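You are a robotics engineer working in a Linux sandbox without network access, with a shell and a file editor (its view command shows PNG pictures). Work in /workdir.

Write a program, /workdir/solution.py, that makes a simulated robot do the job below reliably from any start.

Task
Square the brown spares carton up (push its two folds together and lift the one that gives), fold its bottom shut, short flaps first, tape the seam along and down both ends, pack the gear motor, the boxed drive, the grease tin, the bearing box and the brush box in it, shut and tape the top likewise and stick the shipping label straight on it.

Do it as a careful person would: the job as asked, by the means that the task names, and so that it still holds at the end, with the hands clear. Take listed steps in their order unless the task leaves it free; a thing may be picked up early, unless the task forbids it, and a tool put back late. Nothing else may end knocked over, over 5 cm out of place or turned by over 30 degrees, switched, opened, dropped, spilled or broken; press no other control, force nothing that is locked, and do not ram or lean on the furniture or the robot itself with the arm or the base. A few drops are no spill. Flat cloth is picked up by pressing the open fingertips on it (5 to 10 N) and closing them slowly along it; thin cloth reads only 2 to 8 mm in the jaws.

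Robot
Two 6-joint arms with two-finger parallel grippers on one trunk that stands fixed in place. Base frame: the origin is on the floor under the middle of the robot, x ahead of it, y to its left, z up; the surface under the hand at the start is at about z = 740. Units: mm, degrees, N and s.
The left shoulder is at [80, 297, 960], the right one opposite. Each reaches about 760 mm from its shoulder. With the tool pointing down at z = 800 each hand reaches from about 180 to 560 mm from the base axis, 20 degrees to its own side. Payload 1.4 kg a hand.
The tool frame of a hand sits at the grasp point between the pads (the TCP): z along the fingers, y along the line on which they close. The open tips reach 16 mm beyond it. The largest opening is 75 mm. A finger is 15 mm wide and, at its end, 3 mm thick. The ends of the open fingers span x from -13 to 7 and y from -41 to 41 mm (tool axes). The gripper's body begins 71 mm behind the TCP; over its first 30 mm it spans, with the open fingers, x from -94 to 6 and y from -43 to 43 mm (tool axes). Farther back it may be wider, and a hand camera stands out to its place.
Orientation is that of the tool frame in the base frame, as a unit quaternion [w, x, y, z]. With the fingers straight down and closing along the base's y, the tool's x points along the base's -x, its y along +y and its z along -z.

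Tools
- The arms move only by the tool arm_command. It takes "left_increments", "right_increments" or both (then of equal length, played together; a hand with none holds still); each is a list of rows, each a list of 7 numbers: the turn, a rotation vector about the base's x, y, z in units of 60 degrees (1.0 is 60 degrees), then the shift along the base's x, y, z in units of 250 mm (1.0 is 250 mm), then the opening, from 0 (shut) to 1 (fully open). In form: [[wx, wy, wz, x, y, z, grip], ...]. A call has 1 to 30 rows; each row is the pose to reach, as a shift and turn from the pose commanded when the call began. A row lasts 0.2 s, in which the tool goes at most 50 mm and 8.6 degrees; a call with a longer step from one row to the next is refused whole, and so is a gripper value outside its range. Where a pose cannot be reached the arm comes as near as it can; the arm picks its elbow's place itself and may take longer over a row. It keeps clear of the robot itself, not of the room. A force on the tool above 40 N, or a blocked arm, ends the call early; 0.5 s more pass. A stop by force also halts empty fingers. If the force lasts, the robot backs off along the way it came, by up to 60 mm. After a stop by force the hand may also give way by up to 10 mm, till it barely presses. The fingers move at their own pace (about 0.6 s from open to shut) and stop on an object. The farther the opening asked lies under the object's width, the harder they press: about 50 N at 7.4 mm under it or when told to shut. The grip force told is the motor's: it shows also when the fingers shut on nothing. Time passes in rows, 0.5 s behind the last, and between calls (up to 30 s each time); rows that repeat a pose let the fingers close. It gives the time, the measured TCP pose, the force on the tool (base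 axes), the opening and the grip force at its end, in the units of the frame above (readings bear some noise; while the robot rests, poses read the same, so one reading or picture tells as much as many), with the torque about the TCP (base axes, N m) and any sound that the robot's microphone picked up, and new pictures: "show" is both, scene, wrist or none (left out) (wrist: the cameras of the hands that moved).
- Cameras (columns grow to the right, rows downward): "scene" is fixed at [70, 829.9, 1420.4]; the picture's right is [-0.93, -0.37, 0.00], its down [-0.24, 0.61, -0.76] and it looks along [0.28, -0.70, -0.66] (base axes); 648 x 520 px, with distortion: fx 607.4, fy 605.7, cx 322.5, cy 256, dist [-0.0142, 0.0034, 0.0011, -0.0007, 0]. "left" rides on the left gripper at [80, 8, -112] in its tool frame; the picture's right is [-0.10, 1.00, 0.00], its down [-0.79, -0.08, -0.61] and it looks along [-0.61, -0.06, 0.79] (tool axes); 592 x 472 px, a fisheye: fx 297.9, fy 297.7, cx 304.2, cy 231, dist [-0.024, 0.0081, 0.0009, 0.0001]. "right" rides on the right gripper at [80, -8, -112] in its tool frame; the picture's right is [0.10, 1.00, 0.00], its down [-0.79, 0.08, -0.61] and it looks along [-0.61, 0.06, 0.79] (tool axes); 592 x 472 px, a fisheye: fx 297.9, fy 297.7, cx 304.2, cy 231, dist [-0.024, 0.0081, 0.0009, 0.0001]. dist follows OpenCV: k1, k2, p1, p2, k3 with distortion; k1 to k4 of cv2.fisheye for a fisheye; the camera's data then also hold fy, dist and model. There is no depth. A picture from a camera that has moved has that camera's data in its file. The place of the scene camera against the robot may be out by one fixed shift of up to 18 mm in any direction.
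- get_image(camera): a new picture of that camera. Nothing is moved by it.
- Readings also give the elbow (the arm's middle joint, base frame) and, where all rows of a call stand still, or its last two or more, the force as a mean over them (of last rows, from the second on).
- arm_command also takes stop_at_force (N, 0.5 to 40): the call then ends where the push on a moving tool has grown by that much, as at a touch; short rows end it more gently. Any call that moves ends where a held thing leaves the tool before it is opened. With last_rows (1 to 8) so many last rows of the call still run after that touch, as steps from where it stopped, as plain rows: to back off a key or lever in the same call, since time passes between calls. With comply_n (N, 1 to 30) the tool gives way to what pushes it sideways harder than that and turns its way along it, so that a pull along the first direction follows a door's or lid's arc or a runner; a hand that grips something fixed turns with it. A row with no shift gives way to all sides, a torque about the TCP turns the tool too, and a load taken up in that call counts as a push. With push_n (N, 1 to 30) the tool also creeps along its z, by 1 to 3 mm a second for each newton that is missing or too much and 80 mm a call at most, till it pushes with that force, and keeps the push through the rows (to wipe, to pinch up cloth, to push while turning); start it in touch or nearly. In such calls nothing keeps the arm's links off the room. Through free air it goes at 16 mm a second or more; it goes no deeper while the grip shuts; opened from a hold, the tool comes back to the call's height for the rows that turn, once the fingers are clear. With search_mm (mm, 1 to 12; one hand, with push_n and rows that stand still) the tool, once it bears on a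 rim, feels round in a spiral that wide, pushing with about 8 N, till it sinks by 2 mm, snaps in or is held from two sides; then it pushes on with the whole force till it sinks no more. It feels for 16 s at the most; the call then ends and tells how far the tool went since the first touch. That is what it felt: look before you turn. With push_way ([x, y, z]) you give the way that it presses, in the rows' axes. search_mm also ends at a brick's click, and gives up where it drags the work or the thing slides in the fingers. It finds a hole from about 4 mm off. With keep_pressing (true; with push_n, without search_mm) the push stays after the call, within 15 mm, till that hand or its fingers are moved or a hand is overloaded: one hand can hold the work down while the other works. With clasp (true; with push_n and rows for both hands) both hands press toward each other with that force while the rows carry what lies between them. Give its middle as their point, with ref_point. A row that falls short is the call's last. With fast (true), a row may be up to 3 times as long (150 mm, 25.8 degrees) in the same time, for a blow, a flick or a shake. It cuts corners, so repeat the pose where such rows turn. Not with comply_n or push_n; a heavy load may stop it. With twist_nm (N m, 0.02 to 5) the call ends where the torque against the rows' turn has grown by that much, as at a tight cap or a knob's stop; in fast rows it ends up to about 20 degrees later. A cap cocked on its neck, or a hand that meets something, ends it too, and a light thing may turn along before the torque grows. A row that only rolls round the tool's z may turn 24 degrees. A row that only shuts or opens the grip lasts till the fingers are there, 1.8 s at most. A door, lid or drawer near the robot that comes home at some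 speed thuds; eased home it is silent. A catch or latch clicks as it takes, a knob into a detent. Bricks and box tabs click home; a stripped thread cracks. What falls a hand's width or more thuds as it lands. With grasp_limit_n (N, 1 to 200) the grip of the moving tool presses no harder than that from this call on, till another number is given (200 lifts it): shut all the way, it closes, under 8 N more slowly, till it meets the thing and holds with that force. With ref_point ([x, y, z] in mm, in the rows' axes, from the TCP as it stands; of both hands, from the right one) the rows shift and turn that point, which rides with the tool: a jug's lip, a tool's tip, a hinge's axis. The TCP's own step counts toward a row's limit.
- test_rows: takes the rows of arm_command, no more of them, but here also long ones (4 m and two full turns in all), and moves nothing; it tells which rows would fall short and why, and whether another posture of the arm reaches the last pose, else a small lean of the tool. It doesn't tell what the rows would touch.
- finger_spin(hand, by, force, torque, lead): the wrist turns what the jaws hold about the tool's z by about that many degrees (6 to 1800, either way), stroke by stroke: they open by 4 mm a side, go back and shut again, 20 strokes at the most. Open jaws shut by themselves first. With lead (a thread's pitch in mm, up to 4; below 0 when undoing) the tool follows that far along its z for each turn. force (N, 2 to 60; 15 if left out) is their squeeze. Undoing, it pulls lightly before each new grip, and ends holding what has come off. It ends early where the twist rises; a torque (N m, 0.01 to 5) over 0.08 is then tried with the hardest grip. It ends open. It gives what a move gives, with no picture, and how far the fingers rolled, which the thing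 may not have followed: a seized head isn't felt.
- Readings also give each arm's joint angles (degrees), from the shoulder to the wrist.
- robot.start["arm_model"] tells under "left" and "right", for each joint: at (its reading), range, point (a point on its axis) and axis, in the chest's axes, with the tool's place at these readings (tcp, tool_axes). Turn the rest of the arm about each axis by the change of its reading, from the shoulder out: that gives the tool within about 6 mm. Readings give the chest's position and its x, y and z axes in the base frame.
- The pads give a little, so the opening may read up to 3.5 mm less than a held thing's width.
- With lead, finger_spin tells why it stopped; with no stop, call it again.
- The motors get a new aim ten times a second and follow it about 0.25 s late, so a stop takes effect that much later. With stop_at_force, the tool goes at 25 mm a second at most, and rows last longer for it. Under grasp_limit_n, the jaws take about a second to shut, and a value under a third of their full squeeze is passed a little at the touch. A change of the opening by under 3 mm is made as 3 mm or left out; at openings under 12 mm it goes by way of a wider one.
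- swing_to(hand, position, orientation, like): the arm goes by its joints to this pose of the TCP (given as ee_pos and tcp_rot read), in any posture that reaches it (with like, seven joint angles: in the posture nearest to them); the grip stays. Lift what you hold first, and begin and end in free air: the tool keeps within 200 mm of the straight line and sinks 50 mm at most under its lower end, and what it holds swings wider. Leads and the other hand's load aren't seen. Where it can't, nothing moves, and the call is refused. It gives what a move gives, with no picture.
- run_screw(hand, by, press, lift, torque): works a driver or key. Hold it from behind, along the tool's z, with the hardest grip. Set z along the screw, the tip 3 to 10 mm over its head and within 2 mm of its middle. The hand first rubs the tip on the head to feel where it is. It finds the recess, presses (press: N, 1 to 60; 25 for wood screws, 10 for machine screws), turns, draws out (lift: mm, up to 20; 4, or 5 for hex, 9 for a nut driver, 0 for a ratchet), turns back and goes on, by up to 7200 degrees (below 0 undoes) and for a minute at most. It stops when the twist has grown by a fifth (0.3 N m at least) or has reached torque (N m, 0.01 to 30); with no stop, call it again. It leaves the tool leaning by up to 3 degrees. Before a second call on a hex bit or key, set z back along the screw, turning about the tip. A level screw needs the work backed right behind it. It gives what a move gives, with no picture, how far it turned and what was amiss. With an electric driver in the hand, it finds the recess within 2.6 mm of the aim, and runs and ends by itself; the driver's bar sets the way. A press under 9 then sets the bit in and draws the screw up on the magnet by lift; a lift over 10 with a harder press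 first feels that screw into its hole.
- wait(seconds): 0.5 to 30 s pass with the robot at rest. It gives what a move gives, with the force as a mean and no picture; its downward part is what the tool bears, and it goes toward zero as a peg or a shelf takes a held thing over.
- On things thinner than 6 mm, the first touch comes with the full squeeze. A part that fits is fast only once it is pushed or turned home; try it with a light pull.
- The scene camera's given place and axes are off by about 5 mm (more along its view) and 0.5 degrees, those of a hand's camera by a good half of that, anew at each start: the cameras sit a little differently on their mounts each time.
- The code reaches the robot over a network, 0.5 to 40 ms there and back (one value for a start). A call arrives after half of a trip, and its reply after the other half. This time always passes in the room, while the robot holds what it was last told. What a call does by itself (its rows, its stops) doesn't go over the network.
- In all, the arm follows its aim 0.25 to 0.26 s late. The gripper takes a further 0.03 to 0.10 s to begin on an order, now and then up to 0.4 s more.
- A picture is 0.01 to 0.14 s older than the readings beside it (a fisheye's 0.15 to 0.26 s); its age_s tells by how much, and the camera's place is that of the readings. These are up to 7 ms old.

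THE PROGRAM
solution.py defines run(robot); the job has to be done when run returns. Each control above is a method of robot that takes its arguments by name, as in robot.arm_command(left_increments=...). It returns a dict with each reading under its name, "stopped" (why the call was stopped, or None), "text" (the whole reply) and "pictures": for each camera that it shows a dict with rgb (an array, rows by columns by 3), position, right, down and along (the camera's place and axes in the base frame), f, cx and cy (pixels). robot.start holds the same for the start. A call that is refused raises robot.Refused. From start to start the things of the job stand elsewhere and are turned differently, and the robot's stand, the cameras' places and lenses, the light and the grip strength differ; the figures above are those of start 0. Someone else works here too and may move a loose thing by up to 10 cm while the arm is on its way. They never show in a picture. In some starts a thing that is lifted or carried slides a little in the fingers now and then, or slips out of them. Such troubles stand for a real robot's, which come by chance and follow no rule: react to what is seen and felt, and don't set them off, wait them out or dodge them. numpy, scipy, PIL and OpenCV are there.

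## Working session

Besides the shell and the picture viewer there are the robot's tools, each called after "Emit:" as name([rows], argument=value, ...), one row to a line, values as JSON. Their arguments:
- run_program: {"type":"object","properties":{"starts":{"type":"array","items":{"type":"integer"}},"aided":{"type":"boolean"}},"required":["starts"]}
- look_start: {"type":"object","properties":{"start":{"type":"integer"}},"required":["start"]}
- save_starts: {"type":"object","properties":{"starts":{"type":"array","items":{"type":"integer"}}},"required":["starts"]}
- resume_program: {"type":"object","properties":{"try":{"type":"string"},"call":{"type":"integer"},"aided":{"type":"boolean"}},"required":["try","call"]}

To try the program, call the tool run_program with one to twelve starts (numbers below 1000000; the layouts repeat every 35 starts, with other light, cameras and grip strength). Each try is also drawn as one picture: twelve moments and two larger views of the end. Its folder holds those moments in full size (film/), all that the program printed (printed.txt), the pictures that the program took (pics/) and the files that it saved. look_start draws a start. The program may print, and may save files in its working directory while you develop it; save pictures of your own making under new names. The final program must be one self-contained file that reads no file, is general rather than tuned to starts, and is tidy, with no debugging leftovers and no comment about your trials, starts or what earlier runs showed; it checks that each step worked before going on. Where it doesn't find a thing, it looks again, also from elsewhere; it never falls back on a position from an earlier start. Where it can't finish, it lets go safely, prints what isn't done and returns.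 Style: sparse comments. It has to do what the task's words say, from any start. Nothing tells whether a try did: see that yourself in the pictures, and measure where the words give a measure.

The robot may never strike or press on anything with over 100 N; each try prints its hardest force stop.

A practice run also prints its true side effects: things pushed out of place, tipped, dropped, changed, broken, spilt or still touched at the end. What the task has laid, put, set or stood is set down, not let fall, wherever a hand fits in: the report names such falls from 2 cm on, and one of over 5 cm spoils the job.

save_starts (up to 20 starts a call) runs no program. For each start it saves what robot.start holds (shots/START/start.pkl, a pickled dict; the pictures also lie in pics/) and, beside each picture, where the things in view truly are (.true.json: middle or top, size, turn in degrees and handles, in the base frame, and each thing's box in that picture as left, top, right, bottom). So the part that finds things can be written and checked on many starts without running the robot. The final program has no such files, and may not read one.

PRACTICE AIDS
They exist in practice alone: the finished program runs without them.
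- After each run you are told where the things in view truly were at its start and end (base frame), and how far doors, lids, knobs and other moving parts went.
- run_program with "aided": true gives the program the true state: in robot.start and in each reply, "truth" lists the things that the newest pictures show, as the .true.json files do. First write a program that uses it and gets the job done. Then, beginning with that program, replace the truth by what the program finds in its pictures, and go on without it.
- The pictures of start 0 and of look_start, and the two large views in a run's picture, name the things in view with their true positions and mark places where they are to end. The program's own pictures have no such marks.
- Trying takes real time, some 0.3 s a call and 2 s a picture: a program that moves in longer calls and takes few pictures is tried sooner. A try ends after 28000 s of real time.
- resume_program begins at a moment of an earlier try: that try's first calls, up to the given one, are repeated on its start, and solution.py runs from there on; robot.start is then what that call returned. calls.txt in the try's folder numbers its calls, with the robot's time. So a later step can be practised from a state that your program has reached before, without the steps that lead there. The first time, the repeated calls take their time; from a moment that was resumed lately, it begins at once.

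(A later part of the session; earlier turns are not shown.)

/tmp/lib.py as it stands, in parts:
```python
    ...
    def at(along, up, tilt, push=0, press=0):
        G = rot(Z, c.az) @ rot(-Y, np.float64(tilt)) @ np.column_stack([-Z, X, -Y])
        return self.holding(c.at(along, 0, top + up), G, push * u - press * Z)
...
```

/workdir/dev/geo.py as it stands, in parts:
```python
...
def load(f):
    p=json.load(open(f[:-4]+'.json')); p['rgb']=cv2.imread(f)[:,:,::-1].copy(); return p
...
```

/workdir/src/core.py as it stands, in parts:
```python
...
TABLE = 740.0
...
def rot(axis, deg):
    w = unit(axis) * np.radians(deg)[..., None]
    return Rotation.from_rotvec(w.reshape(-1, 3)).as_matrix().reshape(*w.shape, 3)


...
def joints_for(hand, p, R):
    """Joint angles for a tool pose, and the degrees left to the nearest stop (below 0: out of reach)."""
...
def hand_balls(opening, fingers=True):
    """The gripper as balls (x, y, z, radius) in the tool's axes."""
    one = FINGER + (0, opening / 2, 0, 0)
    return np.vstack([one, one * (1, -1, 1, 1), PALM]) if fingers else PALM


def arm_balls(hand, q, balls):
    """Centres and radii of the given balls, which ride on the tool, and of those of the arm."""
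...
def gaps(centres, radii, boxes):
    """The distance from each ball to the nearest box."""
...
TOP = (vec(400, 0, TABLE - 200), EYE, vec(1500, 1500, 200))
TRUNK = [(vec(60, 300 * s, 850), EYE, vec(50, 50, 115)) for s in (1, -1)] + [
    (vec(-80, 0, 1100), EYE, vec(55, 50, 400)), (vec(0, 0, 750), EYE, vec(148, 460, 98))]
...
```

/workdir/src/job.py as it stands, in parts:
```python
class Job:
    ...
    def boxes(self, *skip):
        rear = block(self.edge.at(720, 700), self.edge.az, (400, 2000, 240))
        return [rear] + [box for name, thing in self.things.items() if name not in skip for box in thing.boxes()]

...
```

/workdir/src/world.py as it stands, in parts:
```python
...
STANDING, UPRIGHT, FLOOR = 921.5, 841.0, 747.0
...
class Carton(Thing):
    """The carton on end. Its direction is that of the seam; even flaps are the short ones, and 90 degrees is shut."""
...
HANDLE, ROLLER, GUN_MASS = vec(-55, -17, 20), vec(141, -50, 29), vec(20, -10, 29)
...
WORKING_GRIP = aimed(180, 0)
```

```bash
cd /workdir; sed -n 340,670p src/job.py; cat src/mk.py; cat /tmp/lib.py; cat /tmp/x.py
```

```text
        self.travel(right=at(80), loads=self.gun_load())
        self.arms.move({'right': [at(12)]}, speed=90)
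        self.arms.move({'right': [at(0), at(0, 0)]}, speed=35)
        self.arms.grip('right', .7)
        self.arms.move({'right': [at(90, 0, .7)]})
        self.things['tape gun'] = place

    def parking_place(self, grip):
        """Where the gun can be laid down with the given grip and taken again with the working one."""
        work, boxes = self.work_place(), self.boxes('tape gun', 'carton')

        def score(x):
            G = rot(Z, x[:, 2:])
            centre = vec(x[:, :1], x[:, 1:2], TABLE)
            balls = centre + apply(G, GUN_BALLS[:, :3])
            handle = centre + apply(G, HANDLE) + vec(0, 90)[:, None] * Z
            reach = [ease('right', handle, (G @ g).repeat(2, 1), hand_balls(52), TRUNK + boxes).min(-1) for g in (grip, WORKING_GRIP)]
            clear = gaps(balls, GUN_BALLS[:, 3], boxes).min(-1)
            apart = (norm((balls - work)[..., :2]) - GUN_BALLS[:, 3]).min(-1) - 165
            inside = self.on_table(balls[:, 5:]).min(-1) - 20
            rooms = np.stack([2.5 * reach[0], 2.5 * reach[1], clear, apart, inside])
            return np.minimum(rooms.min(0), 30) + .1 * np.minimum(rooms, 70).sum(0)

        x, room = search(score, (200, -750, -150), (700, -100, 130), size=480)
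        self.note('park', x, room)
        return Thing('tape gun', x, x[2])

    def on_table(self, points):
        local = (points - self.edge.centre) @ rot(Z, self.edge.az)
        return np.minimum(local[..., 0], local[..., 1])

    def turn_gun(self):
        """Lays the gun down turned, because the hand can take the working grip only from there."""
        self.first_grip = self.carrying_grip()
        place = self.parking_place(self.first_grip)
        self.gun_home = self.take_gun(self.first_grip)
        self.put_gun(place)

    def tape(self):
        """Tapes up the far end, along the seam and down the near end, where tipping the gun cuts the tape."""
        arms, c = self.arms, self.carton
        u, top = c.out(0), c.hinge + 3.5 - TABLE

        def at(along, up, tilt, push=0, press=0):
            G = rot(Z, c.az) @ rot(-Y, np.float64(tilt)) @ np.column_stack([-Z, X, -Y])
            return self.holding(c.at(along, 0, top + up), G, push * u - press * Z)

        def go(*stages, speed=45, **how):
            arms.move({'right': [at(*stage) for stage in stages]}, speed=speed, **how)

        place = self.take_gun(WORKING_GRIP)
        self.travel(right=at(110, 45, 22), loads=self.gun_load())
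        go((146, 15, 20), (146, -20, 15), (146, -45, 11), speed=80)
        self.aim_gun()
        go((131, -45, 11, -4), speed=30, hold=3)
        go((131, 0, 14, -4), (131, 28, 18, -4), (105, 25, 18), (100, 12.5, 18, 0, 6), (50, 12.5, 10, 0, 6), (20, 12.5, 10, 0, 6))
        self.watch('half', 'left')
        (held, R), lean, pin = arms.pose('left'), aimed(c.az - 45, 45), c.at(20, 50, top)
        arms.move({'left': [(held + 25 * Z, R, 1)]}, speed=60)
        arms.move({'left': [(held + 35 * Z + 150 * c.out(1), R, 0), tipped(c.at(40, 150, top + 40), lean)]})
        go((-40, 12.5, 35, 0, 6), (-90, 12.5, 50, 0, 6))
        arms.move({'left': [tipped(pin + 20 * Z, lean), tipped(pin, lean), pushing('left', pin, lean, -13 * Z)]}, speed=70)
        self.watch('pinned', 'left')
        go((-112, 15, 52, 0, 4), (-130, 10, 52, 0, 2), (-130, -5, 52, 2), (-126, -20, 52, 4), (-126, -48, 52, 4), speed=30)
        go((-126, -48, 18, 4), turn=12, hold=2)
        go((-165, -48, 30), (-175, 0, 40), (-160, 40, 40), speed=60)
        arms.move({'left': [tipped(pin + 20 * Z, lean), tipped(pin + 80 * Z + 100 * c.out(1), lean)]})
        c.flaps[:] = 90
        self.put_gun(place)
        self.see_carton()

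    # Turning over

    def lay_down(self):
        """Clasps the carton by a top corner and rolls it over its far edge, so that its open end faces the robot."""
        arms, c, place = self.arms, self.carton, self.work_place()
        u, v = c.out(0), c.out(1)
        start, end = c.at(-96), place + 100 * u + max(0, 140 - self.on_table(place)) * X
        # Each stage: the share of the way, the distance short of the end, the height, and the hands' roll.
        share, back, height, roll = np.array([(0, 0, 162, 0), (.3, 160, 215, 8), (.7, 170, 255, 16), (1, 180, 280, 22), (1, 150, 266, 22),
                                              (1, 100, 258, 22), (1, 50, 241, 22), (1, 0, 216, 22)], float).T
        pivots = start + share[:, None] * (end - back[:, None] * u - start) + height[:, None] * Z

        def poses(x, s):
            """The pad of the lower finger meets the wall with its edge, which holds and yet lets the carton swing."""
            R = rot(v, x[:, :1] + roll) @ aimed(c.az - 90 * s, x[:, 1:2], -90 * s) @ rot(-Y, x[:, 2:])
            return pivots + s * HALF[1] * v - TIP * R[..., 2] + 37.5 * R[..., 1] * np.sign(R[..., 2:, 1]), R

        ways = {}
        for h in HANDS:
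            x, room = self.best(h, lambda x: poses(x, SIDE[h]), (-60, 30, -10), (10, 34, 15), 75, ['carton'],
                                lambda x: np.abs(x - (-30, 32, 4)) @ (.1, .2, .2))
            self.note('clasp', h, x, room)
            ways[SIDE[h]] = h, *(a[0] for a in poses(x[None], SIDE[h]))

        def at(k, gap=0, force=0, up=0):
            return [(*pressing(h, p[k] + gap * s * v + up * Z, R[k], (-force * s * v, pivots[k] + HALF[1] * s * v)), 1) for s, (h, p, R) in ways.items()]

        self.travel(**dict(zip(HANDS, at(0, 40, up=30))))
        arms.both([at(0, 15), at(0), at(0, 0, 8)], speed=50)
        arms.both([at(k, 0, 8) for k in range(1, len(pivots))], speed=65)
        self.watch('laid')
        arms.both([at(-1), at(-1, 30, up=5)], speed=60)
        self.things['carton'] = Thing('lying carton', end - 74 * u, c.az)
        self.see_lying()

    def set_upright(self):
        """Takes the lying carton by a long flap and stands it on its bottom."""
        arms, c, place = self.arms, self.carton, self.work_place()
        tip, share = vec(0, 0, 10, 27, 45, 63, 80, 90, 90), vec(0, 0, .2, .45, .7, .9, 1, 1, 1)
        height = 118.5 * cos(tip) + 92.5 * sin(tip) + vec(0, *[16] * 7, 0)
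        centres = c.centre + share[:, None] * (place - c.centre) + height[:, None] * Z
        roof = [(c.at(0, 0, 235), rot(Z, c.az), vec(92.5, 83.5, 2))]
        boxes, options = TRUNK + self.boxes('carton'), []
        for hand in HANDS:
            def poses(x):
                A = rot(Z, c.az + share * (SIDE[hand] * x[:, 2:] - c.az)) @ rot(Y, tip)
                p, R = centres + apply(A, vec(-76, 81.7 * SIDE[hand], x[:, 1:2])), A @ aimed(0, x[:, :1])
                return np.hstack([p, p[:, (0, -1)] - 50 * R[..., 2][:, (0, -1)]]), np.hstack([R, R[:, (0, -1)]])

            def score(x):
                p, R = poses(x)
                rooms = [ease(hand, p, R, hand_balls(45), boxes).min(-1), ease(hand, p[:, 0], R[:, 0], hand_balls(45), roof),
                         ease(hand, p[:, 0], R[:, 0], PALM, c.boxes())]
                return np.minimum(np.min(rooms, 0), 15) - np.abs(x - (75, 20, 50)) @ (.05, .02, .02)

            x, room = search(score, (60, -40, 0), (95, 70, 90), size=120)
            options.append((room, hand, *(a[0] for a in poses(x[None])), SIDE[hand] * x[2], x))
        self.note('upright', [(round(o[0]), o[1][0], o[5]) for o in options])
        _, hand, p, R, az = max(options, key=lambda option: option[0])[:5]
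        self.rest(OTHER[hand])
        self.travel(**{hand: (p[-2], R[-2], .6)})
        arms.move({hand: [(p[0], R[0], .6)]}, speed=70)
        self.pinch(hand)
        arms.move({hand: [(a, b, 0) for a, b in zip(p[1:-3], R[1:-3])]}, speed=80, turn=28)
        self.watch('hanging')
        arms.move({hand: [(p[-3], R[-3], 0)]}, speed=30)
        self.things['carton'] = Carton(place, az, UPRIGHT)
        arms.grip(hand, .5)
        arms.move({hand: [(p[-1], R[-1], .5)]})
        self.see_carton()

    def pinch(self, hand):
        if not 1.2 < self.arms.grip(hand, 0, hold=3, grasp_limit_n=200) < 6:
            raise Failed('the flap is not between the fingers')

    # Packing

    def splay(self):
        """Bends the short flaps outward, both at once, to let a hand and its camera into the carton."""
        arms, c = self.arms, self.carton
        stages = [(0, 115), (0, 66), (-25, 66), (-50, 66), (-74, 66), (-55, 66), (-40, 66), (-40, 120)]
        ways = {h: self.bending(h, stages, (10, -10), (50, 40), (25, 0)) for h in HANDS}

        def go(stages, grip, **how):
            arms.move({h: [(*way[k], grip) for k in stages] for h, way in ways.items()}, **how)

        self.travel(**{h: (*way[0], .6) for h, way in ways.items()})
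        go([1], .6, speed=70)
        go([1], 0, hold=3, grasp_limit_n=200)
        if not all(1.2 < arms.opening(h) < 6 for h in HANDS):
            raise Failed('the flaps are not between the fingers')
        go([2, 3, 4], 0, turn=30)
        self.watch('splayed')
        go([5, 6], 0, turn=30)
        go([6, 7], .4, speed=70)
        c.flaps[::2] = -40
        self.see_carton()

    def grasp(self, thing, turn, lean, offset=0):
        """The tool's pose on one of the goods, in the thing's own axes."""
        R = aimed(turn, lean)
        return heading(turn) * np.asarray(offset)[..., None] + max(8, SIZES[thing.name][2] - 18) * Z - TIP * R[..., 2], R

    def grasp_options(self, thing):
        """For each hand and width to be spanned: the best turn of the tool at each of the LEANS, and the room that it leaves."""
        length, width, _ = SIZES[thing.name]
        A, boxes = rot(Z, thing.az), TRUNK + self.boxes(thing.name)
        for hand, span in product(HANDS, {width, length}):
            if SIDE[hand] * thing.centre[1] > -60 and span < 60:
                turns = np.arange(0, 360, 15 if thing.name == 'grease tin' else 90 if length == width else 180) + 90.0 * (span != width)
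                p, R = self.grasp(thing, turns[:, None], LEANS)
                p, R = thing.centre + apply(A, p), A @ R
                room = np.minimum(*(ease(hand, p - back * R[..., 2], R, hand_balls(span + 20), boxes) for back in (0, 70)))
                sight = p[..., None, :] + np.linspace(.1, .7, 7)[:, None] * apply(R, CAMERA[hand])[..., None, :]
                room = np.minimum(room, gaps(sight, 0, boxes).min(-1) - 8)
                yield hand, span, turns[room.argmax(0)], room.max(0)

    def plan_packing(self, thing):
        """The best grasp and way into the carton."""
        c, (length, width, tall) = self.carton, SIZES[thing.name]
        far = c.out(c.facing(X))
        left = np.cross(Z, far)
        slot = c.centre + SLOTS[thing.name][0] * far + SLOTS[thing.name][1] * left
        packed = [box for other in self.packed for box in other.boxes()]
        height = vec(0, 30, 70, 110, 150, 195)[:, None]
        plans = []
        for hand, span, turns, outside in self.grasp_options(thing):
            along = length + width - span
            corners = np.array(list(product((-.5, 0, .5), (-.5, .5), (0, 1)))) * (along, span, tall)
            play = max(0, along - 50) / 2

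            def poses(x):
                lean, offset, ahead, aside, yaw, pitch, roll = x[:, :7].T
                p, R = self.grasp(thing, 0.0, lean, offset * play)
                A = rot(Z, azimuth(-SIDE[hand] * left) + yaw) @ rot(X, roll) @ rot(-Y, pitch)
                low = apply(A[:, None], corners)[..., 2].min(1, keepdims=True)
                foot = slot + ahead[:, None] * far + aside[:, None] * left + (FLOOR - TABLE - low + x[:, 11:]) * Z
                way = (foot + apply(A, p))[:, None] + height * (Z + x[:, None, 7:8] * far + x[:, None, 8:9] * left)
                share = (height[:, 0] / 195) ** 1.5
                B = rot(-left, x[:, 9:10] * share) @ rot(far, x[:, 10:11] * share) @ A[:, None]
                return way, B @ R[:, None], way[:, :, None] + apply(B[:, :, None], (corners - p[:, None])[:, None]), foot, A

            def rooms(x):
                p, R, load, foot, _ = poses(x)
                walls = (HALF[:2] - 3.6 - np.abs((load[:, :-1] - c.centre) @ rot(Z, c.az))[..., :2]).min((1, 2, 3))
                reach, clear = joints_for(hand, p, R)[1].min(-1), ease(hand, p, R, hand_balls(span + 12), c.boxes(20), False).min(-1)
                others = np.minimum(gaps(load[:, :2], 0, packed).min((1, 2)), 3 + ease(hand, p[:, 0], R[:, 0], hand_balls(span + 12), packed, False))
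                return np.stack([np.interp(x[:, 0], LEANS, outside), reach, clear, walls, others]), norm(foot - slot)

            def score(x):
                room, off = rooms(x)
                tilt = np.hypot(x[:, 5], x[:, 6])
                lack = np.maximum(vec(6, 5, 11, 6, 5)[:, None] - room, 0)
                return -lack.sum(0) - .15 * off - .1 * tilt - np.maximum(tilt - 16, 0) - .05 * np.abs(x[:, 4]) - np.abs(x[:, 1]) - .2 * x[:, 11]

            x, value = search(score, (-25, -1, -8, -8, -10, -16, -16, -.3, -.4, -5, -25, 0), (20, 1, 8, 8, 10, 16, 16, .3, .4, 35, 25, 8), rounds=12)
            p, R, _, foot, A = (a[0] for a in poses(x[None]))
            turn = turns[np.abs(LEANS - x[0]).argmin()]
            plans.append(dict(value=value, hand=hand, span=span, grasp=self.grasp(thing, turn, x[0], x[1] * play), way=list(zip(p, R)), x=x,
                              rooms=rooms(x[None])[0][:, 0], place=Thing(thing.name, foot, azimuth(A[:, 0]) + 90 * (span != width), FLOOR)))
        return max(plans, key=lambda plan: plan['value'])

    def plan_relay(self, thing):
        """A grasp, and a free spot near the arm from which the thing can be taken with upright fingers."""
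        plans = []
        for hand, span, turns, room in self.grasp_options(thing):
            value = np.minimum(room, 10) - .05 * np.abs(LEANS)
            k = value.argmax()
            plans.append(dict(value=value[k], hand=hand, span=span, grasp=self.grasp(thing, turns[k], LEANS[k])))
        plan = max(plans, key=lambda plan: plan['value'])
        hand, (p, R), boxes = plan['hand'], plan['grasp'], self.boxes(thing.name)
        base = vec(60, 300 * SIDE[hand], TABLE)

        def poses(x):
            spot, A = base + x[:, :1] * heading(x[:, 1]), rot(Z, x[:, 1] + x[:, 2] - azimuth(-R[:, 0]))
            return spot, spot + apply(A, p), A @ R

        def score(x):
            spot, p, R = poses(x)
            free = gaps(spot + 20 * Z, SIZES[thing.name][0] / 2, boxes)
            room = np.minimum(np.minimum(ease(hand, p, R, hand_balls(75), TRUNK + boxes), free - 15), self.on_table(spot) - 50)
            return np.minimum(room, 15) + .1 * np.minimum(gaps(spot + 90 * Z, 0, boxes), 120) - .1 * np.abs(x[:, 0] - 330) - .02 * np.abs(x[:, 2])

        x = search(score, (250, -70, -70), (520, 70, 70), size=120)[0]
        spot, p, Q = (a[0] for a in poses(x[None]))
        self.note('relay', plan['value'], x)
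        return dict(plan, way=[(p, Q), (p + 30 * Z, Q), (p + 95 * Z, Q)], place=Thing(thing.name, spot, azimuth((Q @ R.T)[:, 0])))

    def carry(self, name, plan):
        """Takes one of the goods and sets it down as planned. Tells whether it was still where the plan expects it."""
        arms, hand, span, planned = self.arms, plan['hand'], plan['span'], self.things[name]
        wide = min(1, (span + 22) / 75)

        def at(back, opening):
            thing, (p, R) = self.things[name], plan['grasp']
            A = rot(Z, planned.az + wrap(thing.az - planned.az, 90) * (name != 'grease tin'))
            return thing.centre + A @ (p - back * R[:, 2]), A @ R, opening

        def take():
            for back in (32, 0):
                if not self.see_thing(hand, name) or norm(self.things[name].centre - planned.centre) > 20:
                    return False
                arms.move({hand: [at(back, wide)]}, speed=45)
                if arms.off(hand) > 13:
                    return False
            arms.track({hand: at(0, wide)}, within=2, tries=1, most=3)
            return abs(arms.grip(hand, 0, hold=2, grasp_limit_n=SQUEEZE[name]) - span + 1.5) < 6

        above = at(75, wide)
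        self.travel(**{hand: above})
        if not take():
            arms.grip(hand, wide)
            arms.move({hand: [above]})
            self.find_thing(name)
            return False
        arms.shift(hand, 95 * Z, speed=90)
        self.note('lifted', arms.opening(hand), arms.pose(hand)[0] - arms.aim[hand][0])
        del self.things[name]
        size, (p, R) = vec(*SIZES[name]), plan['grasp']
        load = np.column_stack([(np.array(list(product((-.3, .3), [0], [.5]))) * size - p) @ R, [size[1] * .6] * 2])
        self.travel(loads={hand: load}, **{hand: (*plan['way'][-1], 0)})
        arms.move({hand: [(p, R, 0) for p, R in plan['way'][-2:0:-1]]}, speed=80)
        arms.move({hand: [(*plan['way'][0], 0)]}, speed=35)
        self.note('down', arms.pose(hand)[0] - arms.aim[hand][0])
        free = (span + 12) / 75
        arms.grip(hand, free)
        arms.move({hand: [(p, R, free) for p, R in plan['way'][1:]]}, speed=90)
        self.things[name] = plan['place']
        return True

    def pack(self, name):
        relayed = False
        for _ in range(5):
            plan = self.plan_packing(self.things[name])
            self.note('plan', plan['hand'], plan['value'], plan['rooms'], plan['x'])
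            relay = not relayed and plan['rooms'][0] < 8 and plan['rooms'].min() < 3
            if relay:
                plan = self.plan_relay(self.things[name])
            self.rest(OTHER[plan['hand']])
            if self.carry(name, plan):
                if not relay:
                    self.packed.append(self.things.pop(name))
                    return self.see_carton()
                relayed = True
        raise Failed('the %s keeps moving' % name)

    def steps(self):
        return [('look round', self.survey), ('square the carton', self.square), ('stand the carton up', self.stand_up),
                ('fold the short bottom flaps', self.fold_short), ('turn the carton', lambda: self.turn_carton(-20)),
                ('turn the gun', self.turn_gun),
                ('fold the long bottom flaps', self.fold_long), ('hold the bottom shut', self.hold_shut), ('tape the bottom', self.tape),
                ('lay the carton down', self.lay_down), ('set the carton upright', self.set_upright),
                ('turn the carton', lambda: self.turn_carton(90)),
                ('spread the short flaps', self.splay), *[('pack the ' + name, lambda name=name: self.pack(name)) for name in GOODS],
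                ('fold the short top flaps', self.fold_short), ('turn the carton', lambda: self.turn_carton(-25)),
                ('start a long top flap', self.start_long_flap), ('fold the long top flaps', self.fold_long), ('hold the top shut', self.hold_shut), ('tape the top', self.tape)]
#!/usr/bin/env python3
# mk.py [-r RUN STEP] [-l LAST] [-w] [extra.py]: builds the practice solution.py
import sys,glob,pickle,base64,os,py_compile
os.chdir('/workdir/src'); a=sys.argv[1:]; res=''; last=99
if '-r' in a:
    i=a.index('-r'); d=sorted(glob.glob('/workdir/runs/%s*'%a[i+1]))[0]; m=[m for m in pickle.load(open(d+'/log.pkl','rb'))['marks'] if m[0]==int(a[i+2])][0]
    res=base64.b64encode(m[2]).decode(); print(d.split('/')[-1],'call',[l.split()[0] for l in open(d+'/calls.txt') if l.split()[0].isdigit() and abs(float(l.split()[1])-m[1])<.06][-1])
if '-l' in a: last=int(a[a.index('-l')+1])
fs=[f for f in ('core.py','arms.py','world.py','eyes.py','job.py','dev.py') if os.path.exists(f)]+[f for f in a if f.endswith('.py')]
open('/workdir/solution.py','w').write(''.join(open(f).read() for f in fs)+'\nRESUME=%r\nLAST=%d\nWATCH=%r\n'%(res,last,'-w' in a))
py_compile.compile('/workdir/solution.py',doraise=True)

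def tools(self):
    arms = self.arms; c = self.carton
    u, top = c.out(0), c.hinge + 3.5 - TABLE
    def at(along, up, tilt, push=0, press=0):
        G = rot(Z, c.az) @ rot(-Y, np.float64(tilt)) @ np.column_stack([-Z, X, -Y])
        return self.holding(c.at(along, 0, top + up), G, push * u - press * Z)
    def go(*stages, speed=45, pic=False, **how):
        for stage in stages:
            arms.move({'right': [at(*stage)]}, speed=speed, **how)
            p, R = arms.pose('right'); G = R @ self.gun_grip.T
            print('  ', stage, np.round((p + G @ (ROLLER - HANDLE) - c.at(0, 0, top)) @ rot(Z, c.az)), '%.0f' % np.degrees(np.arctan2(G[:, 0] @ u, -G[2, 0])), np.round(vec(*arms.read['right_contact_force']) @ rot(Z, c.az)))
        if pic: arms.picture('left')
    def ends():
        self.travel(left=arms.viewpoint('left', c.at(-118, 0, 60), self.boxes(), -25, 60, 220, grip=1)); arms.picture('left'); self.rest('left')
        self.travel(right=arms.viewpoint('right', c.at(118, 0, 60), self.boxes(), 130, 35, 250, grip=1)); arms.picture('right')
    return arms, c, u, top, at, go, ends
Dev.steps = lambda self, s=Dev.steps: s(self) + [('exp', lambda: exp(self))]

def exp(self):
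    arms, c, u, top, at, go, ends = tools(self)
    self.rest('left')
    place = self.take_gun(WORKING_GRIP)
    lean, pin = aimed(c.az - 45, 45), c.at(-20, 55, top)
    self.travel(left=tipped(pin + 30 * Z, lean), right=at(140, 45, 22), loads=self.gun_load())
    arms.move({'left': [tipped(pin, lean), pushing('left', pin, lean, -13 * Z)]}, speed=40)
    go((150, 15, 20), (150, -20, 15), (150, -45, 11), speed=80)
    go((131, -45, 11), (131, -45, 11, -4), (131, -45, 11, -7), speed=30, hold=2, pic=True)
    go((131, -20, 12, -6), (131, 0, 14, -5), (131, 28, 18, -4), pic=True)
    go((105, 25, 18), pic=True)
    go((100, 12.5, 18, 0, 6), (50, 12.5, 10, 0, 6), pic=True)
    held, R = arms.pose('left'); pin = c.at(60, 55, top)
    arms.move({'left': [(held + 25 * Z, R, 0), tipped(c.at(40, 150, top + 40), lean)]})
    go((-40, 12.5, 35, 0, 6), (-90, 12.5, 50, 0, 6))
    pin = c.at(20, 50, top)
    arms.move({'left': [tipped(pin + 20 * Z, lean), tipped(pin, lean), pushing('left', pin, lean, -13 * Z)]}, speed=70)
    go((-112, 15, 50, 0, 4), (-150, 15, 48), (-155, -20, 46), pic=True)
    go((-150, -50, 46), (-145, -70, 46), pic=True)
    go((-131, -70, 46, 4), (-131, -70, 32, 4), pic=True)
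    go((-131, -70, 20, 4), pic=True)
    go((-165, -60, 30), (-175, 0, 40), (-160, 40, 40), speed=60)
    arms.move({'left': [tipped(pin + 20 * Z, lean), tipped(pin + 80 * Z + 100 * c.out(1), lean)]})
    self.put_gun(place)
    ends()
```

```bash
cd /workdir; ls runs | tail -50 | tr '\n' ' '; echo; cat dev/sh.py; cat dev/rect.py; ls runs/083*/ runs/083*/pics runs/046*/pics runs/046*/film; cat runs/083*/printed.txt; python3 - <<'E'
import json,glob
f=sorted(glob.glob('/workdir/shots/*/pics/*scene.true.json'))[0]
for t in json.load(open(f)):
    if 'gun' in t['name'] or 'label' in t['name']: print(t)
E
```

```text
035_start5 036_start5 037_start5 038_start5 039_start5 040_start5 041_start5 042_start5 043_start5 044_start5 045_start5 046_start5 047_start5 048_start5 049_start5 050_start5 051_start5 052_start5 053_start0 053_start2 054_start5 055_start5 056_start5 057_start5 058_start5 059_start5 060_start5 061_start5 062_start5 063_start5 064_start5 065_start5 066_start5 067_start5 068_start5 069_start5 070_start5 071_start5 072_start5 073_start5 074_start5 075_start5 076_start5 077_start5 078_start5 079_start5 080_start5 081_start5 082_start5 083_start5 
#!/usr/bin/env python3
# sh.py COLS SCALE RUN[:i:j] ... : hand pictures from the logs
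import sys,glob,pickle,cv2,numpy as np
ims=[]
for a in sys.argv[3:]:
    r,*ij=a.split(':')
    for d in sorted(glob.glob('/workdir/runs/%s*'%r if '_' not in r else '/workdir/runs/'+r)):
        L=list(enumerate(pickle.load(open(d+'/log.pkl','rb'))['shots']))
        if len(ij)==1: L=[l for l in L if l[1]['tag']==ij[0]]
        elif ij: L=L[slice(*[int(x) if x else None for x in ij])]
        for k,s in L:
            im=cv2.resize(cv2.imdecode(s['rgb'],1)[::-1,::-1,::-1],None,fx=float(sys.argv[2]),fy=float(sys.argv[2]),interpolation=cv2.INTER_AREA if float(sys.argv[2])<1 else cv2.INTER_CUBIC)
            cv2.putText(im,'%s %d %s %s'%(d.split('/')[-1].replace('start',''),k,s['hand'][0],s['tag']),(4,14),0,.45,(0,255,255),1); ims.append(im)
c=int(sys.argv[1])
while len(ims)%c: ims.append(ims[0]*0)
cv2.imwrite('/tmp/m.png',np.vstack([np.hstack(ims[i:i+c]) for i in range(0,len(ims),c)]))
import sys,glob,pickle,cv2,numpy as np
def pinhole(s,px,py,f=900,n=500):
    im=cv2.imdecode(s['rgb'],1)[...,::-1]
    x,y=(px-s['cx'])/s['f'],(py-s['cy'])/s['f']; t=np.hypot(x,y); z=np.array([np.sin(t)*x/t,np.sin(t)*y/t,np.cos(t)])
    up=np.array([s['right'][2],s['down'][2],s['along'][2]]); r=np.cross(z,up); r/=np.linalg.norm(r); d=np.cross(z,r)
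    u,v=np.meshgrid(np.arange(n)-n/2,np.arange(n)-n/2); D=z+u[...,None]/f*r+v[...,None]/f*d
    rr=np.hypot(D[...,0],D[...,1]); th=np.arctan2(rr,D[...,2]); th=th*(1-.024*th**2+.0081*th**4)
    return cv2.remap(np.ascontiguousarray(im),np.float32(s['cx']+s['f']*th*D[...,0]/rr),np.float32(s['cy']+s['f']*th*D[...,1]/rr),cv2.INTER_CUBIC)
if __name__=='__main__':
    L=pickle.load(open('/workdir/runs/081_start5/log.pkl','rb'))['shots']
    P=lambda x,y:(592-(x-888)/1.5,472-y/1.5)
    cv2.imwrite('/tmp/a.png',np.hstack([pinhole(L[1],*P(1290,500),1100),pinhole(L[1],*P(1460,450),1000),pinhole(L[1],*P(1270,380),1100)]))
runs/046_start5/film:
00_377s.png
01_379s.png
02_379s.png
03_381s.png
04_393s.png
05_397s.png
06_402s.png
07_404s.png
08_406s.png
09_407s.png
10_411s.png
11_411s.png

runs/046_start5/pics:
230_scene.json
230_scene.png
231_scene.json
231_scene.png
233_scene.json
233_scene.png
237_scene.json
237_scene.png
239_scene.json
239_scene.png
241_scene.json
241_scene.png
243_scene.json
243_scene.png
245_scene.json
245_scene.png
247_scene.json
247_scene.png
249_scene.json
249_scene.png
251_scene.json
251_scene.png
252_left.json
252_left.png
253_right.json
253_right.png

runs/083_start5/:
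calls.txt
film
film.png
log.pkl
pics
printed.txt
solution.py

runs/083_start5/pics:
427_right.json
427_right.png
430_right.json
430_right.png
443_left.json
443_left.png
447_left.json
447_left.png
449_left.json
449_left.png
452_left.json
452_left.png
[24] exp t=720
  gun [ 515. -376.] -89.0 guess [ 517. -379.] -89
   (150, 15, 20) [148.  -0.  13.] 20 [ 1.  0. -3.]
   (150, -20, 15) [149.  -1. -23.] 14 [-2. -0. -3.]
   (150, -45, 11) [147.  -1. -50.] 10 [-2.  0. -5.]
   (131, -45, 11) [140.  -0. -47.] 12 [ 1.  0. -4.]
   (131, -45, 11, -4) [136.   1. -46.] 11 [ 4. -0. -6.]
   (131, -45, 11, -7) [131.   1. -46.] 11 [ 7. -1. -4.]
   (131, -20, 12, -6) [114.  -7. -36.] 9 [ 4. -0. -6.]
   (131, 0, 14, -5) [115.  -6. -14.] 10 [ 5. -0. -7.]
   (131, 28, 18, -4) [103.  -1.  19.] 14 [-0.  1. -3.]
   (105, 25, 18) [103.  -1.  21.] 17 [ 0. -1. -4.]
   (100, 12.5, 18, 0, 6) [116. -11.   3.] 19 [ 3.  0. -1.]
   (50, 12.5, 10, 0, 6) [ 86. -28. -19.] 13 [ 6. -1. -4.]
   (-40, 12.5, 35, 0, 6) [ 13. -52.  -8.] 40 [ 8. -1. -0.]
   >> 765 stopped in row 11 (right hand): the arm was blocked; the com manded pose is now the measured one
FAILED stopped in row 11 (right hand): the arm was blocked; the commanded pose is now the measured one ['<lambda>:1287', 'exp:1303', 'go:1279']Traceback (most recent call last):
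  File "<stdin>", line 4, in <module>
TypeError: string indices must be integers, not 'str'
```

```bash
cd /workdir; python3 - <<'E'
import json,glob
f=sorted(glob.glob('/workdir/shots/*/pics/*scene.true.json'))[0]
d=json.load(open(f)); print(d.keys())
for k,v in d.items():
    if isinstance(v,list):
        for t in v:
            if 'gun' in t['name'] or 'label' in t['name']: print(t)
    else: print(k,v)
import cv2,numpy as np
a=[cv2.imread('/workdir/runs/046_start5/pics/%s.png'%n) for n in ('252_left','253_right')]
cv2.imwrite('/tmp/m.png',np.hstack([cv2.resize(x[::-1,::-1],None,fx=1.4,fy=1.4) for x in a]))
E
cat runs/043*/printed.txt | head -40
```

```text
dict_keys(['time_s', 'things'])
time_s 0.0
{'name': 'shipping label', 'centre': [555.0, 337.0, 815.0], 'size': [76.0, 114.0, 0.0], 'yaw': -98.0, 'tilt': 0, 'foot_top_z': [814.0, 816.0], 'box': [91, 260, 186, 320]}
{'name': 'red tape gun', 'centre': [453.0, -222.0, 769.0], 'size': [307.0, 125.0, 58.0], 'yaw': 10.0, 'tilt': 0, 'foot_top_z': [740.0, 798.0], 'handles': [[364.0, -255.0, 769.0]], 'box': [313, 123, 416, 165]}
{'name': 'label feeder', 'centre': [581.0, 334.0, 777.0], 'size': [120.0, 118.0, 75.0], 'yaw': -98.0, 'tilt': 0, 'foot_top_z': [740.0, 815.0], 'box': [67, 249, 185, 355]}
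 [89.9] bb=90 fb=90 lb=90 rb=90 c [411.   7. 871.] e1 [-0.98 -0.21 -0.  ] e2 [ 0. -0. -1.] L [ 79. -55.   1.] R [143. -75. 313.] [-0.  0. 13.] [ 1.  1. -0.]
parked [89.9] bb=90 fb=90 lb=90 rb=90 c [411.   7. 871.] e1 [-0.98 -0.21 -0.  ] e2 [ 0. -0. -1.] L [ 79. -55.   1.] R [171.  35. 196.] [-1.  0. 14.] [-1. -0. -2.]
    red tape gun {'centre': [336.0, -249.0, 769.0], 'yaw': -47.0, 'tilt': 0}
taken [89.8] bb=90 fb=90 lb=90 rb=90 c [411.   8. 871.] e1 [-0.98 -0.21 -0.  ] e2 [ 0. -0. -1.] L [ 79. -55.   1.] R [173.  58. 194.] [-2.  0. 14.] [-0. -1. -5.]
    red tape gun {'centre': [331.0, -252.0, 835.0], 'yaw': -47.0, 'tilt': 2}
[ 399.4 -379.4  838.9] [ 400. -377.  769.] 21.8
before [89.8] bb=90 fb=90 lb=90 rb=90 c [411.   8. 871.] e1 [-0.98 -0.21 -0.  ] e2 [ 0. -0. -1.] L [ 79. -55.   1.] R [-139. -209.  -25.] [-0. -0. 14.] [-2. -1. -4.]
    roller [144.   1. -43.]
    red tape gun {'centre': [571.0, 37.0, 1022.0], 'yaw': 7.0, 'tilt': 89}
wall [89.8] bb=90 fb=90 lb=90 rb=90 c [411.   8. 871.] e1 [-0.98 -0.21 -0.  ] e2 [ 0. -0. -1.] L [ 79. -55.   1.] R [-130. -207.  -27.] [-2. -1. 14.] [ 5.  3. -4.]
    roller [139.   3. -45.]
    red tape gun {'centre': [566.0, 34.0, 1019.0], 'yaw': 6.0, 'tilt': 89}
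up [89.8] bb=90 fb=90 lb=90 rb=90 c [411.   7. 871.] e1 [-0.98 -0.21 -0.  ] e2 [ 0.  0. -1.] L [ 78. -55.   1.] R [-121. -247.  -26.] [-2. -0. 15.] [ 5.  2. -5.]
    roller [139.   2.  -5.]
    red tape gun {'centre': [560.0, 31.0, 1059.0], 'yaw': 8.0, 'tilt': 89}
top [89.8] bb=90 fb=90 lb=90 rb=90 c [403.   4. 877.] e1 [-0.98 -0.19 -0.05] e2 [ 0.05  0.01 -1.  ] L [ 77. -55.   1.] R [-109. -241.  -19.] [-4. -2. 20.] [ 5.  1. -5.]
    roller [126. -12.   4.]
    red tape gun {'centre': [535.0, 12.0, 1070.0], 'yaw': 4.0, 'tilt': 89}
```

View /tmp/m.png

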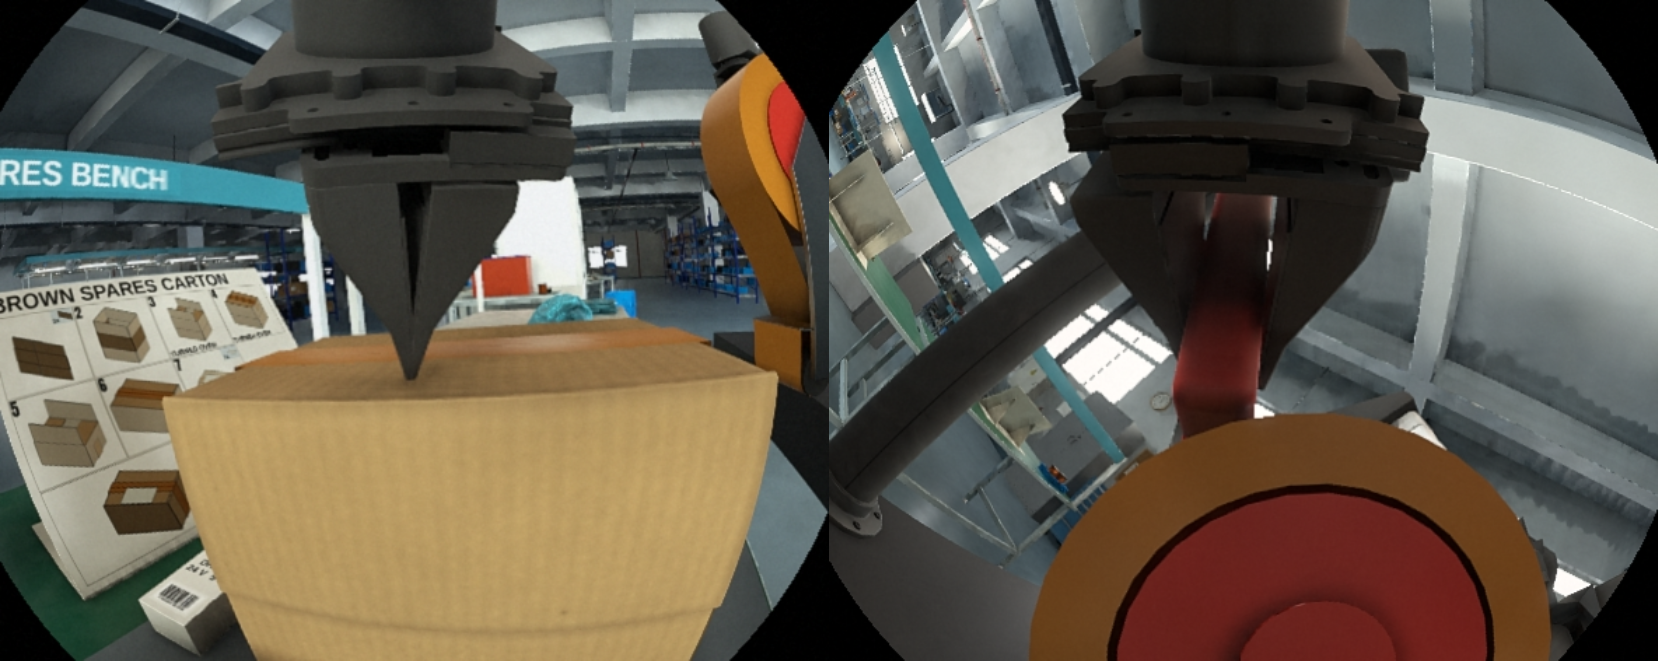

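```bash
cd /workdir; cat > /tmp/ld.py <<'E'
import os
for f in ('core','arms','world','eyes','job'):
    if os.path.exists('/workdir/src/%s.py'%f): exec(open('/workdir/src/%s.py'%f).read())
np.set_printoptions(precision=1, suppress=True, linewidth=200)
E
cat > /tmp/r.py <<'E'
exec(open('/tmp/ld.py').read())
def room(c,along,up,tilt,grip=WORKING_GRIP):
    G = rot(Z, c.az) @ rot(-Y, np.float64(tilt)) @ np.column_stack([-Z, X, -Y])
    r=c.at(along,0,c.hinge+3.5-TABLE+up)
    q,ro=joints_for('right',r+G@(HANDLE-ROLLER),G@grip)
    cl=gaps(*arm_balls('right',q,hand_balls(22)),TRUNK+[TOP]+c.boxes()).min()
    return ro,cl,q
for hinge in (UPRIGHT,STANDING):
  for az in (-10,-25,-45,-60):
    c=Carton((385,0),az,hinge,[90]*4)
    print(hinge,az,'far',[ '%d:%.0f'%(t,min(room(c,131,u,t)[0] for u in (-50,0))) for t in (20,10,0,-15,-30,-45,-60)],'near',['%d:%.0f/%.0f'%(t,*room(c,-131,-55,t)[:2]) for t in (70,60,50,40,30,15)])
c=Carton((385,0),-25,UPRIGHT,[90]*4)
for s in ((131,-45,11),(131,-45,-30),(0,12,20),(-131,-50,50),(-131,-50,20)): print(s,room(c,*s))
E
python3 /tmp/r.py
```

```text
841.0 -10 far ['20:27', '10:25', '0:22', '-15:20', '-30:12', '-45:-16', '-60:-44'] near ['70:-33/-21', '60:-21/-3', '50:-6/15', '40:5/33', '30:8/45', '15:14/44']
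841.0 -25 far ['20:29', '10:33', '0:35', '-15:31', '-30:27', '-45:22', '-60:13'] near ['70:-8/-21', '60:-2/-6', '50:5/8', '40:12/24', '30:18/39', '15:20/44']
841.0 -45 far ['20:26', '10:28', '0:28', '-15:28', '-30:25', '-45:23', '-60:20'] near ['70:15/-21', '60:18/-5', '50:20/11', '40:22/26', '30:24/39', '15:26/44']
841.0 -60 far ['20:25', '10:26', '0:26', '-15:22', '-30:15', '-45:8', '-60:2'] near ['70:29/-16', '60:31/3', '50:32/27', '40:32/39', '30:32/46', '15:31/44']
921.5 -10 far ['20:27', '10:25', '0:22', '-15:18', '-30:3', '-45:-24', '-60:-42'] near ['70:3/-2', '60:9/18', '50:12/46', '40:16/47', '30:20/46', '15:26/44']
921.5 -25 far ['20:43', '10:39', '0:35', '-15:31', '-30:25', '-45:19', '-60:13'] near ['70:12/-2', '60:21/19', '50:29/44', '40:29/58', '30:30/52', '15:31/44']
921.5 -45 far ['20:41', '10:45', '0:47', '-15:44', '-30:42', '-45:36', '-60:31'] near ['70:28/-0', '60:32/25', '50:37/42', '40:41/55', '30:44/52', '15:44/44']
921.5 -60 far ['20:36', '10:37', '0:38', '-15:39', '-30:36', '-45:27', '-60:17'] near ['70:29/-8', '60:31/32', '50:33/44', '40:35/47', '30:39/51', '15:45/44']
(131, -45, 11) (np.float64(33.47932233341444), np.float64(51.61619567871094), array([ 16.4,  21.2, 123.3, -54.5,  41.4, -11. ]))
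(131, -45, -30) (np.float64(27.388160316973433), np.float64(38.262603759765625), array([  4.4,  51.3,  84.7, -45.9,  29.4,  30. ]))
(0, 12, 20) (np.float64(33.334851598783814), np.float64(57.7529296875), array([ 40.1,  -7.3, 141.7, -44.4,  65.1, -20. ]))
(-131, -50, 50) (np.float64(6.524863153987113), np.float64(13.029472351074219), array([ 91.5,  20.4, 151.1, -81.5, 116.5, -50. ]))
(-131, -50, 20) (np.float64(20.472178717294753), np.float64(50.80073547363281), array([ 68.3,  -1. , 154.5, -63.6,  93.3, -20. ]))
```

```bash
cd /workdir; cat dev/ortho.py; cat > /tmp/g.py <<'E'
import sys; sys.path.insert(0,'/workdir/dev')
exec(open('/tmp/ld.py').read())
import pickle,glob
from rect import pinhole
for r in ('081','082','083'):
    L=pickle.load(open(glob.glob('/workdir/runs/%s*'%r)[0]+'/log.pkl','rb'))['shots']
    print(r,[(k,s['hand'][0],s['tag']) for k,s in enumerate(L)])
E
python3 /tmp/g.py; cat runs/082*/printed.txt; cat runs/081*/printed.txt; python3 dev/sh.py 4 .75 082
```

```text
import sys,glob,pickle,cv2,numpy as np
def project(s,P):
    D=(P-np.array(s['position']))@np.array([s['right'],s['down'],s['along']]).T
    rr=np.hypot(D[...,0],D[...,1]); th=np.arctan2(rr,D[...,2]); th=th*(1-.024*th**2+.0081*th**4+.0009*th**6)
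    return np.float32(s['cx']+s['f']*th*D[...,0]/rr),np.float32(s['cy']+s['f']*th*D[...,1]/rr)
def ortho(s,o,a,b,na,nb,k=3):
    im=np.ascontiguousarray(cv2.imdecode(s['rgb'],1)[...,::-1])
    u,v=np.meshgrid(np.arange(na*k)/k,np.arange(nb*k)/k)
    return cv2.remap(im,*project(s,np.array(o)+u[...,None]*a+v[...,None]*b),cv2.INTER_CUBIC)
081 [(0, 'l', 'exp'), (1, 'l', 'exp'), (2, 'l', 'exp')]
082 [(0, 'r', 'exp'), (1, 'r', 'exp'), (2, 'r', 'gun'), (3, 'l', 'gun'), (4, 'l', 'gun'), (5, 'l', 'gun'), (6, 'l', 'gun'), (7, 'l', 'gun'), (8, 'l', 'gun'), (9, 'l', 'gun'), (10, 'l', 'gun'), (11, 'l', 'gun'), (12, 'l', 'gun')]
083 [(0, 'r', 'gun'), (1, 'l', 'gun'), (2, 'l', 'gun'), (3, 'l', 'gun'), (4, 'l', 'gun')]
[24] exp t=720
  gun [ 515. -376.] -89.0 guess [ 517. -379.] -89
  roller [-113.6    5.     1.3] tilt 55
  roller [-113.7   18.6   -0.6] tilt 53
  roller [-114.4   33.7   -1.7] tilt 50
  roller [-113.2   43.2    2.2] tilt 43
  roller [-110.6   49.7    6.2] tilt 34
  roller [-108.4   53.9    8.9] tilt 28
  roller [-106.3   57.8   11.3] tilt 22
  roller [-164.9    3.2  -65. ] tilt 30
  roller [-161.7    0.5   35.9] tilt 40
[24] exp t=720
{'name': 'shipping label', 'centre': [505.0, 295.0, 815.0], 'size': [76.0, 114.0, 0.0], 'yaw': -90.0, 'tilt': 0, 'foot_top_z': [814.0, 816.0]}
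{'name': 'label feeder', 'centre': [531.0, 295.0, 777.0], 'size': [120.0, 118.0, 75.0], 'yaw': -90.0, 'tilt': 0, 'foot_top_z': [740.0, 815.0]}
{'name': 'shipping label', 'centre': [505.0, 295.0, 815.0], 'size': [76.0, 114.0, 0.0], 'yaw': -90.0, 'tilt': 0, 'foot_top_z': [814.0, 816.0]}
{'name': 'label feeder', 'centre': [531.0, 295.0, 777.0], 'size': [120.0, 118.0, 75.0], 'yaw': -90.0, 'tilt': 0, 'foot_top_z': [740.0, 815.0]}
{'name': 'shipping label', 'centre': [505.0, 295.0, 815.0], 'size': [76.0, 114.0, 0.0], 'yaw': -90.0, 'tilt': 0, 'foot_top_z': [814.0, 816.0]}
```

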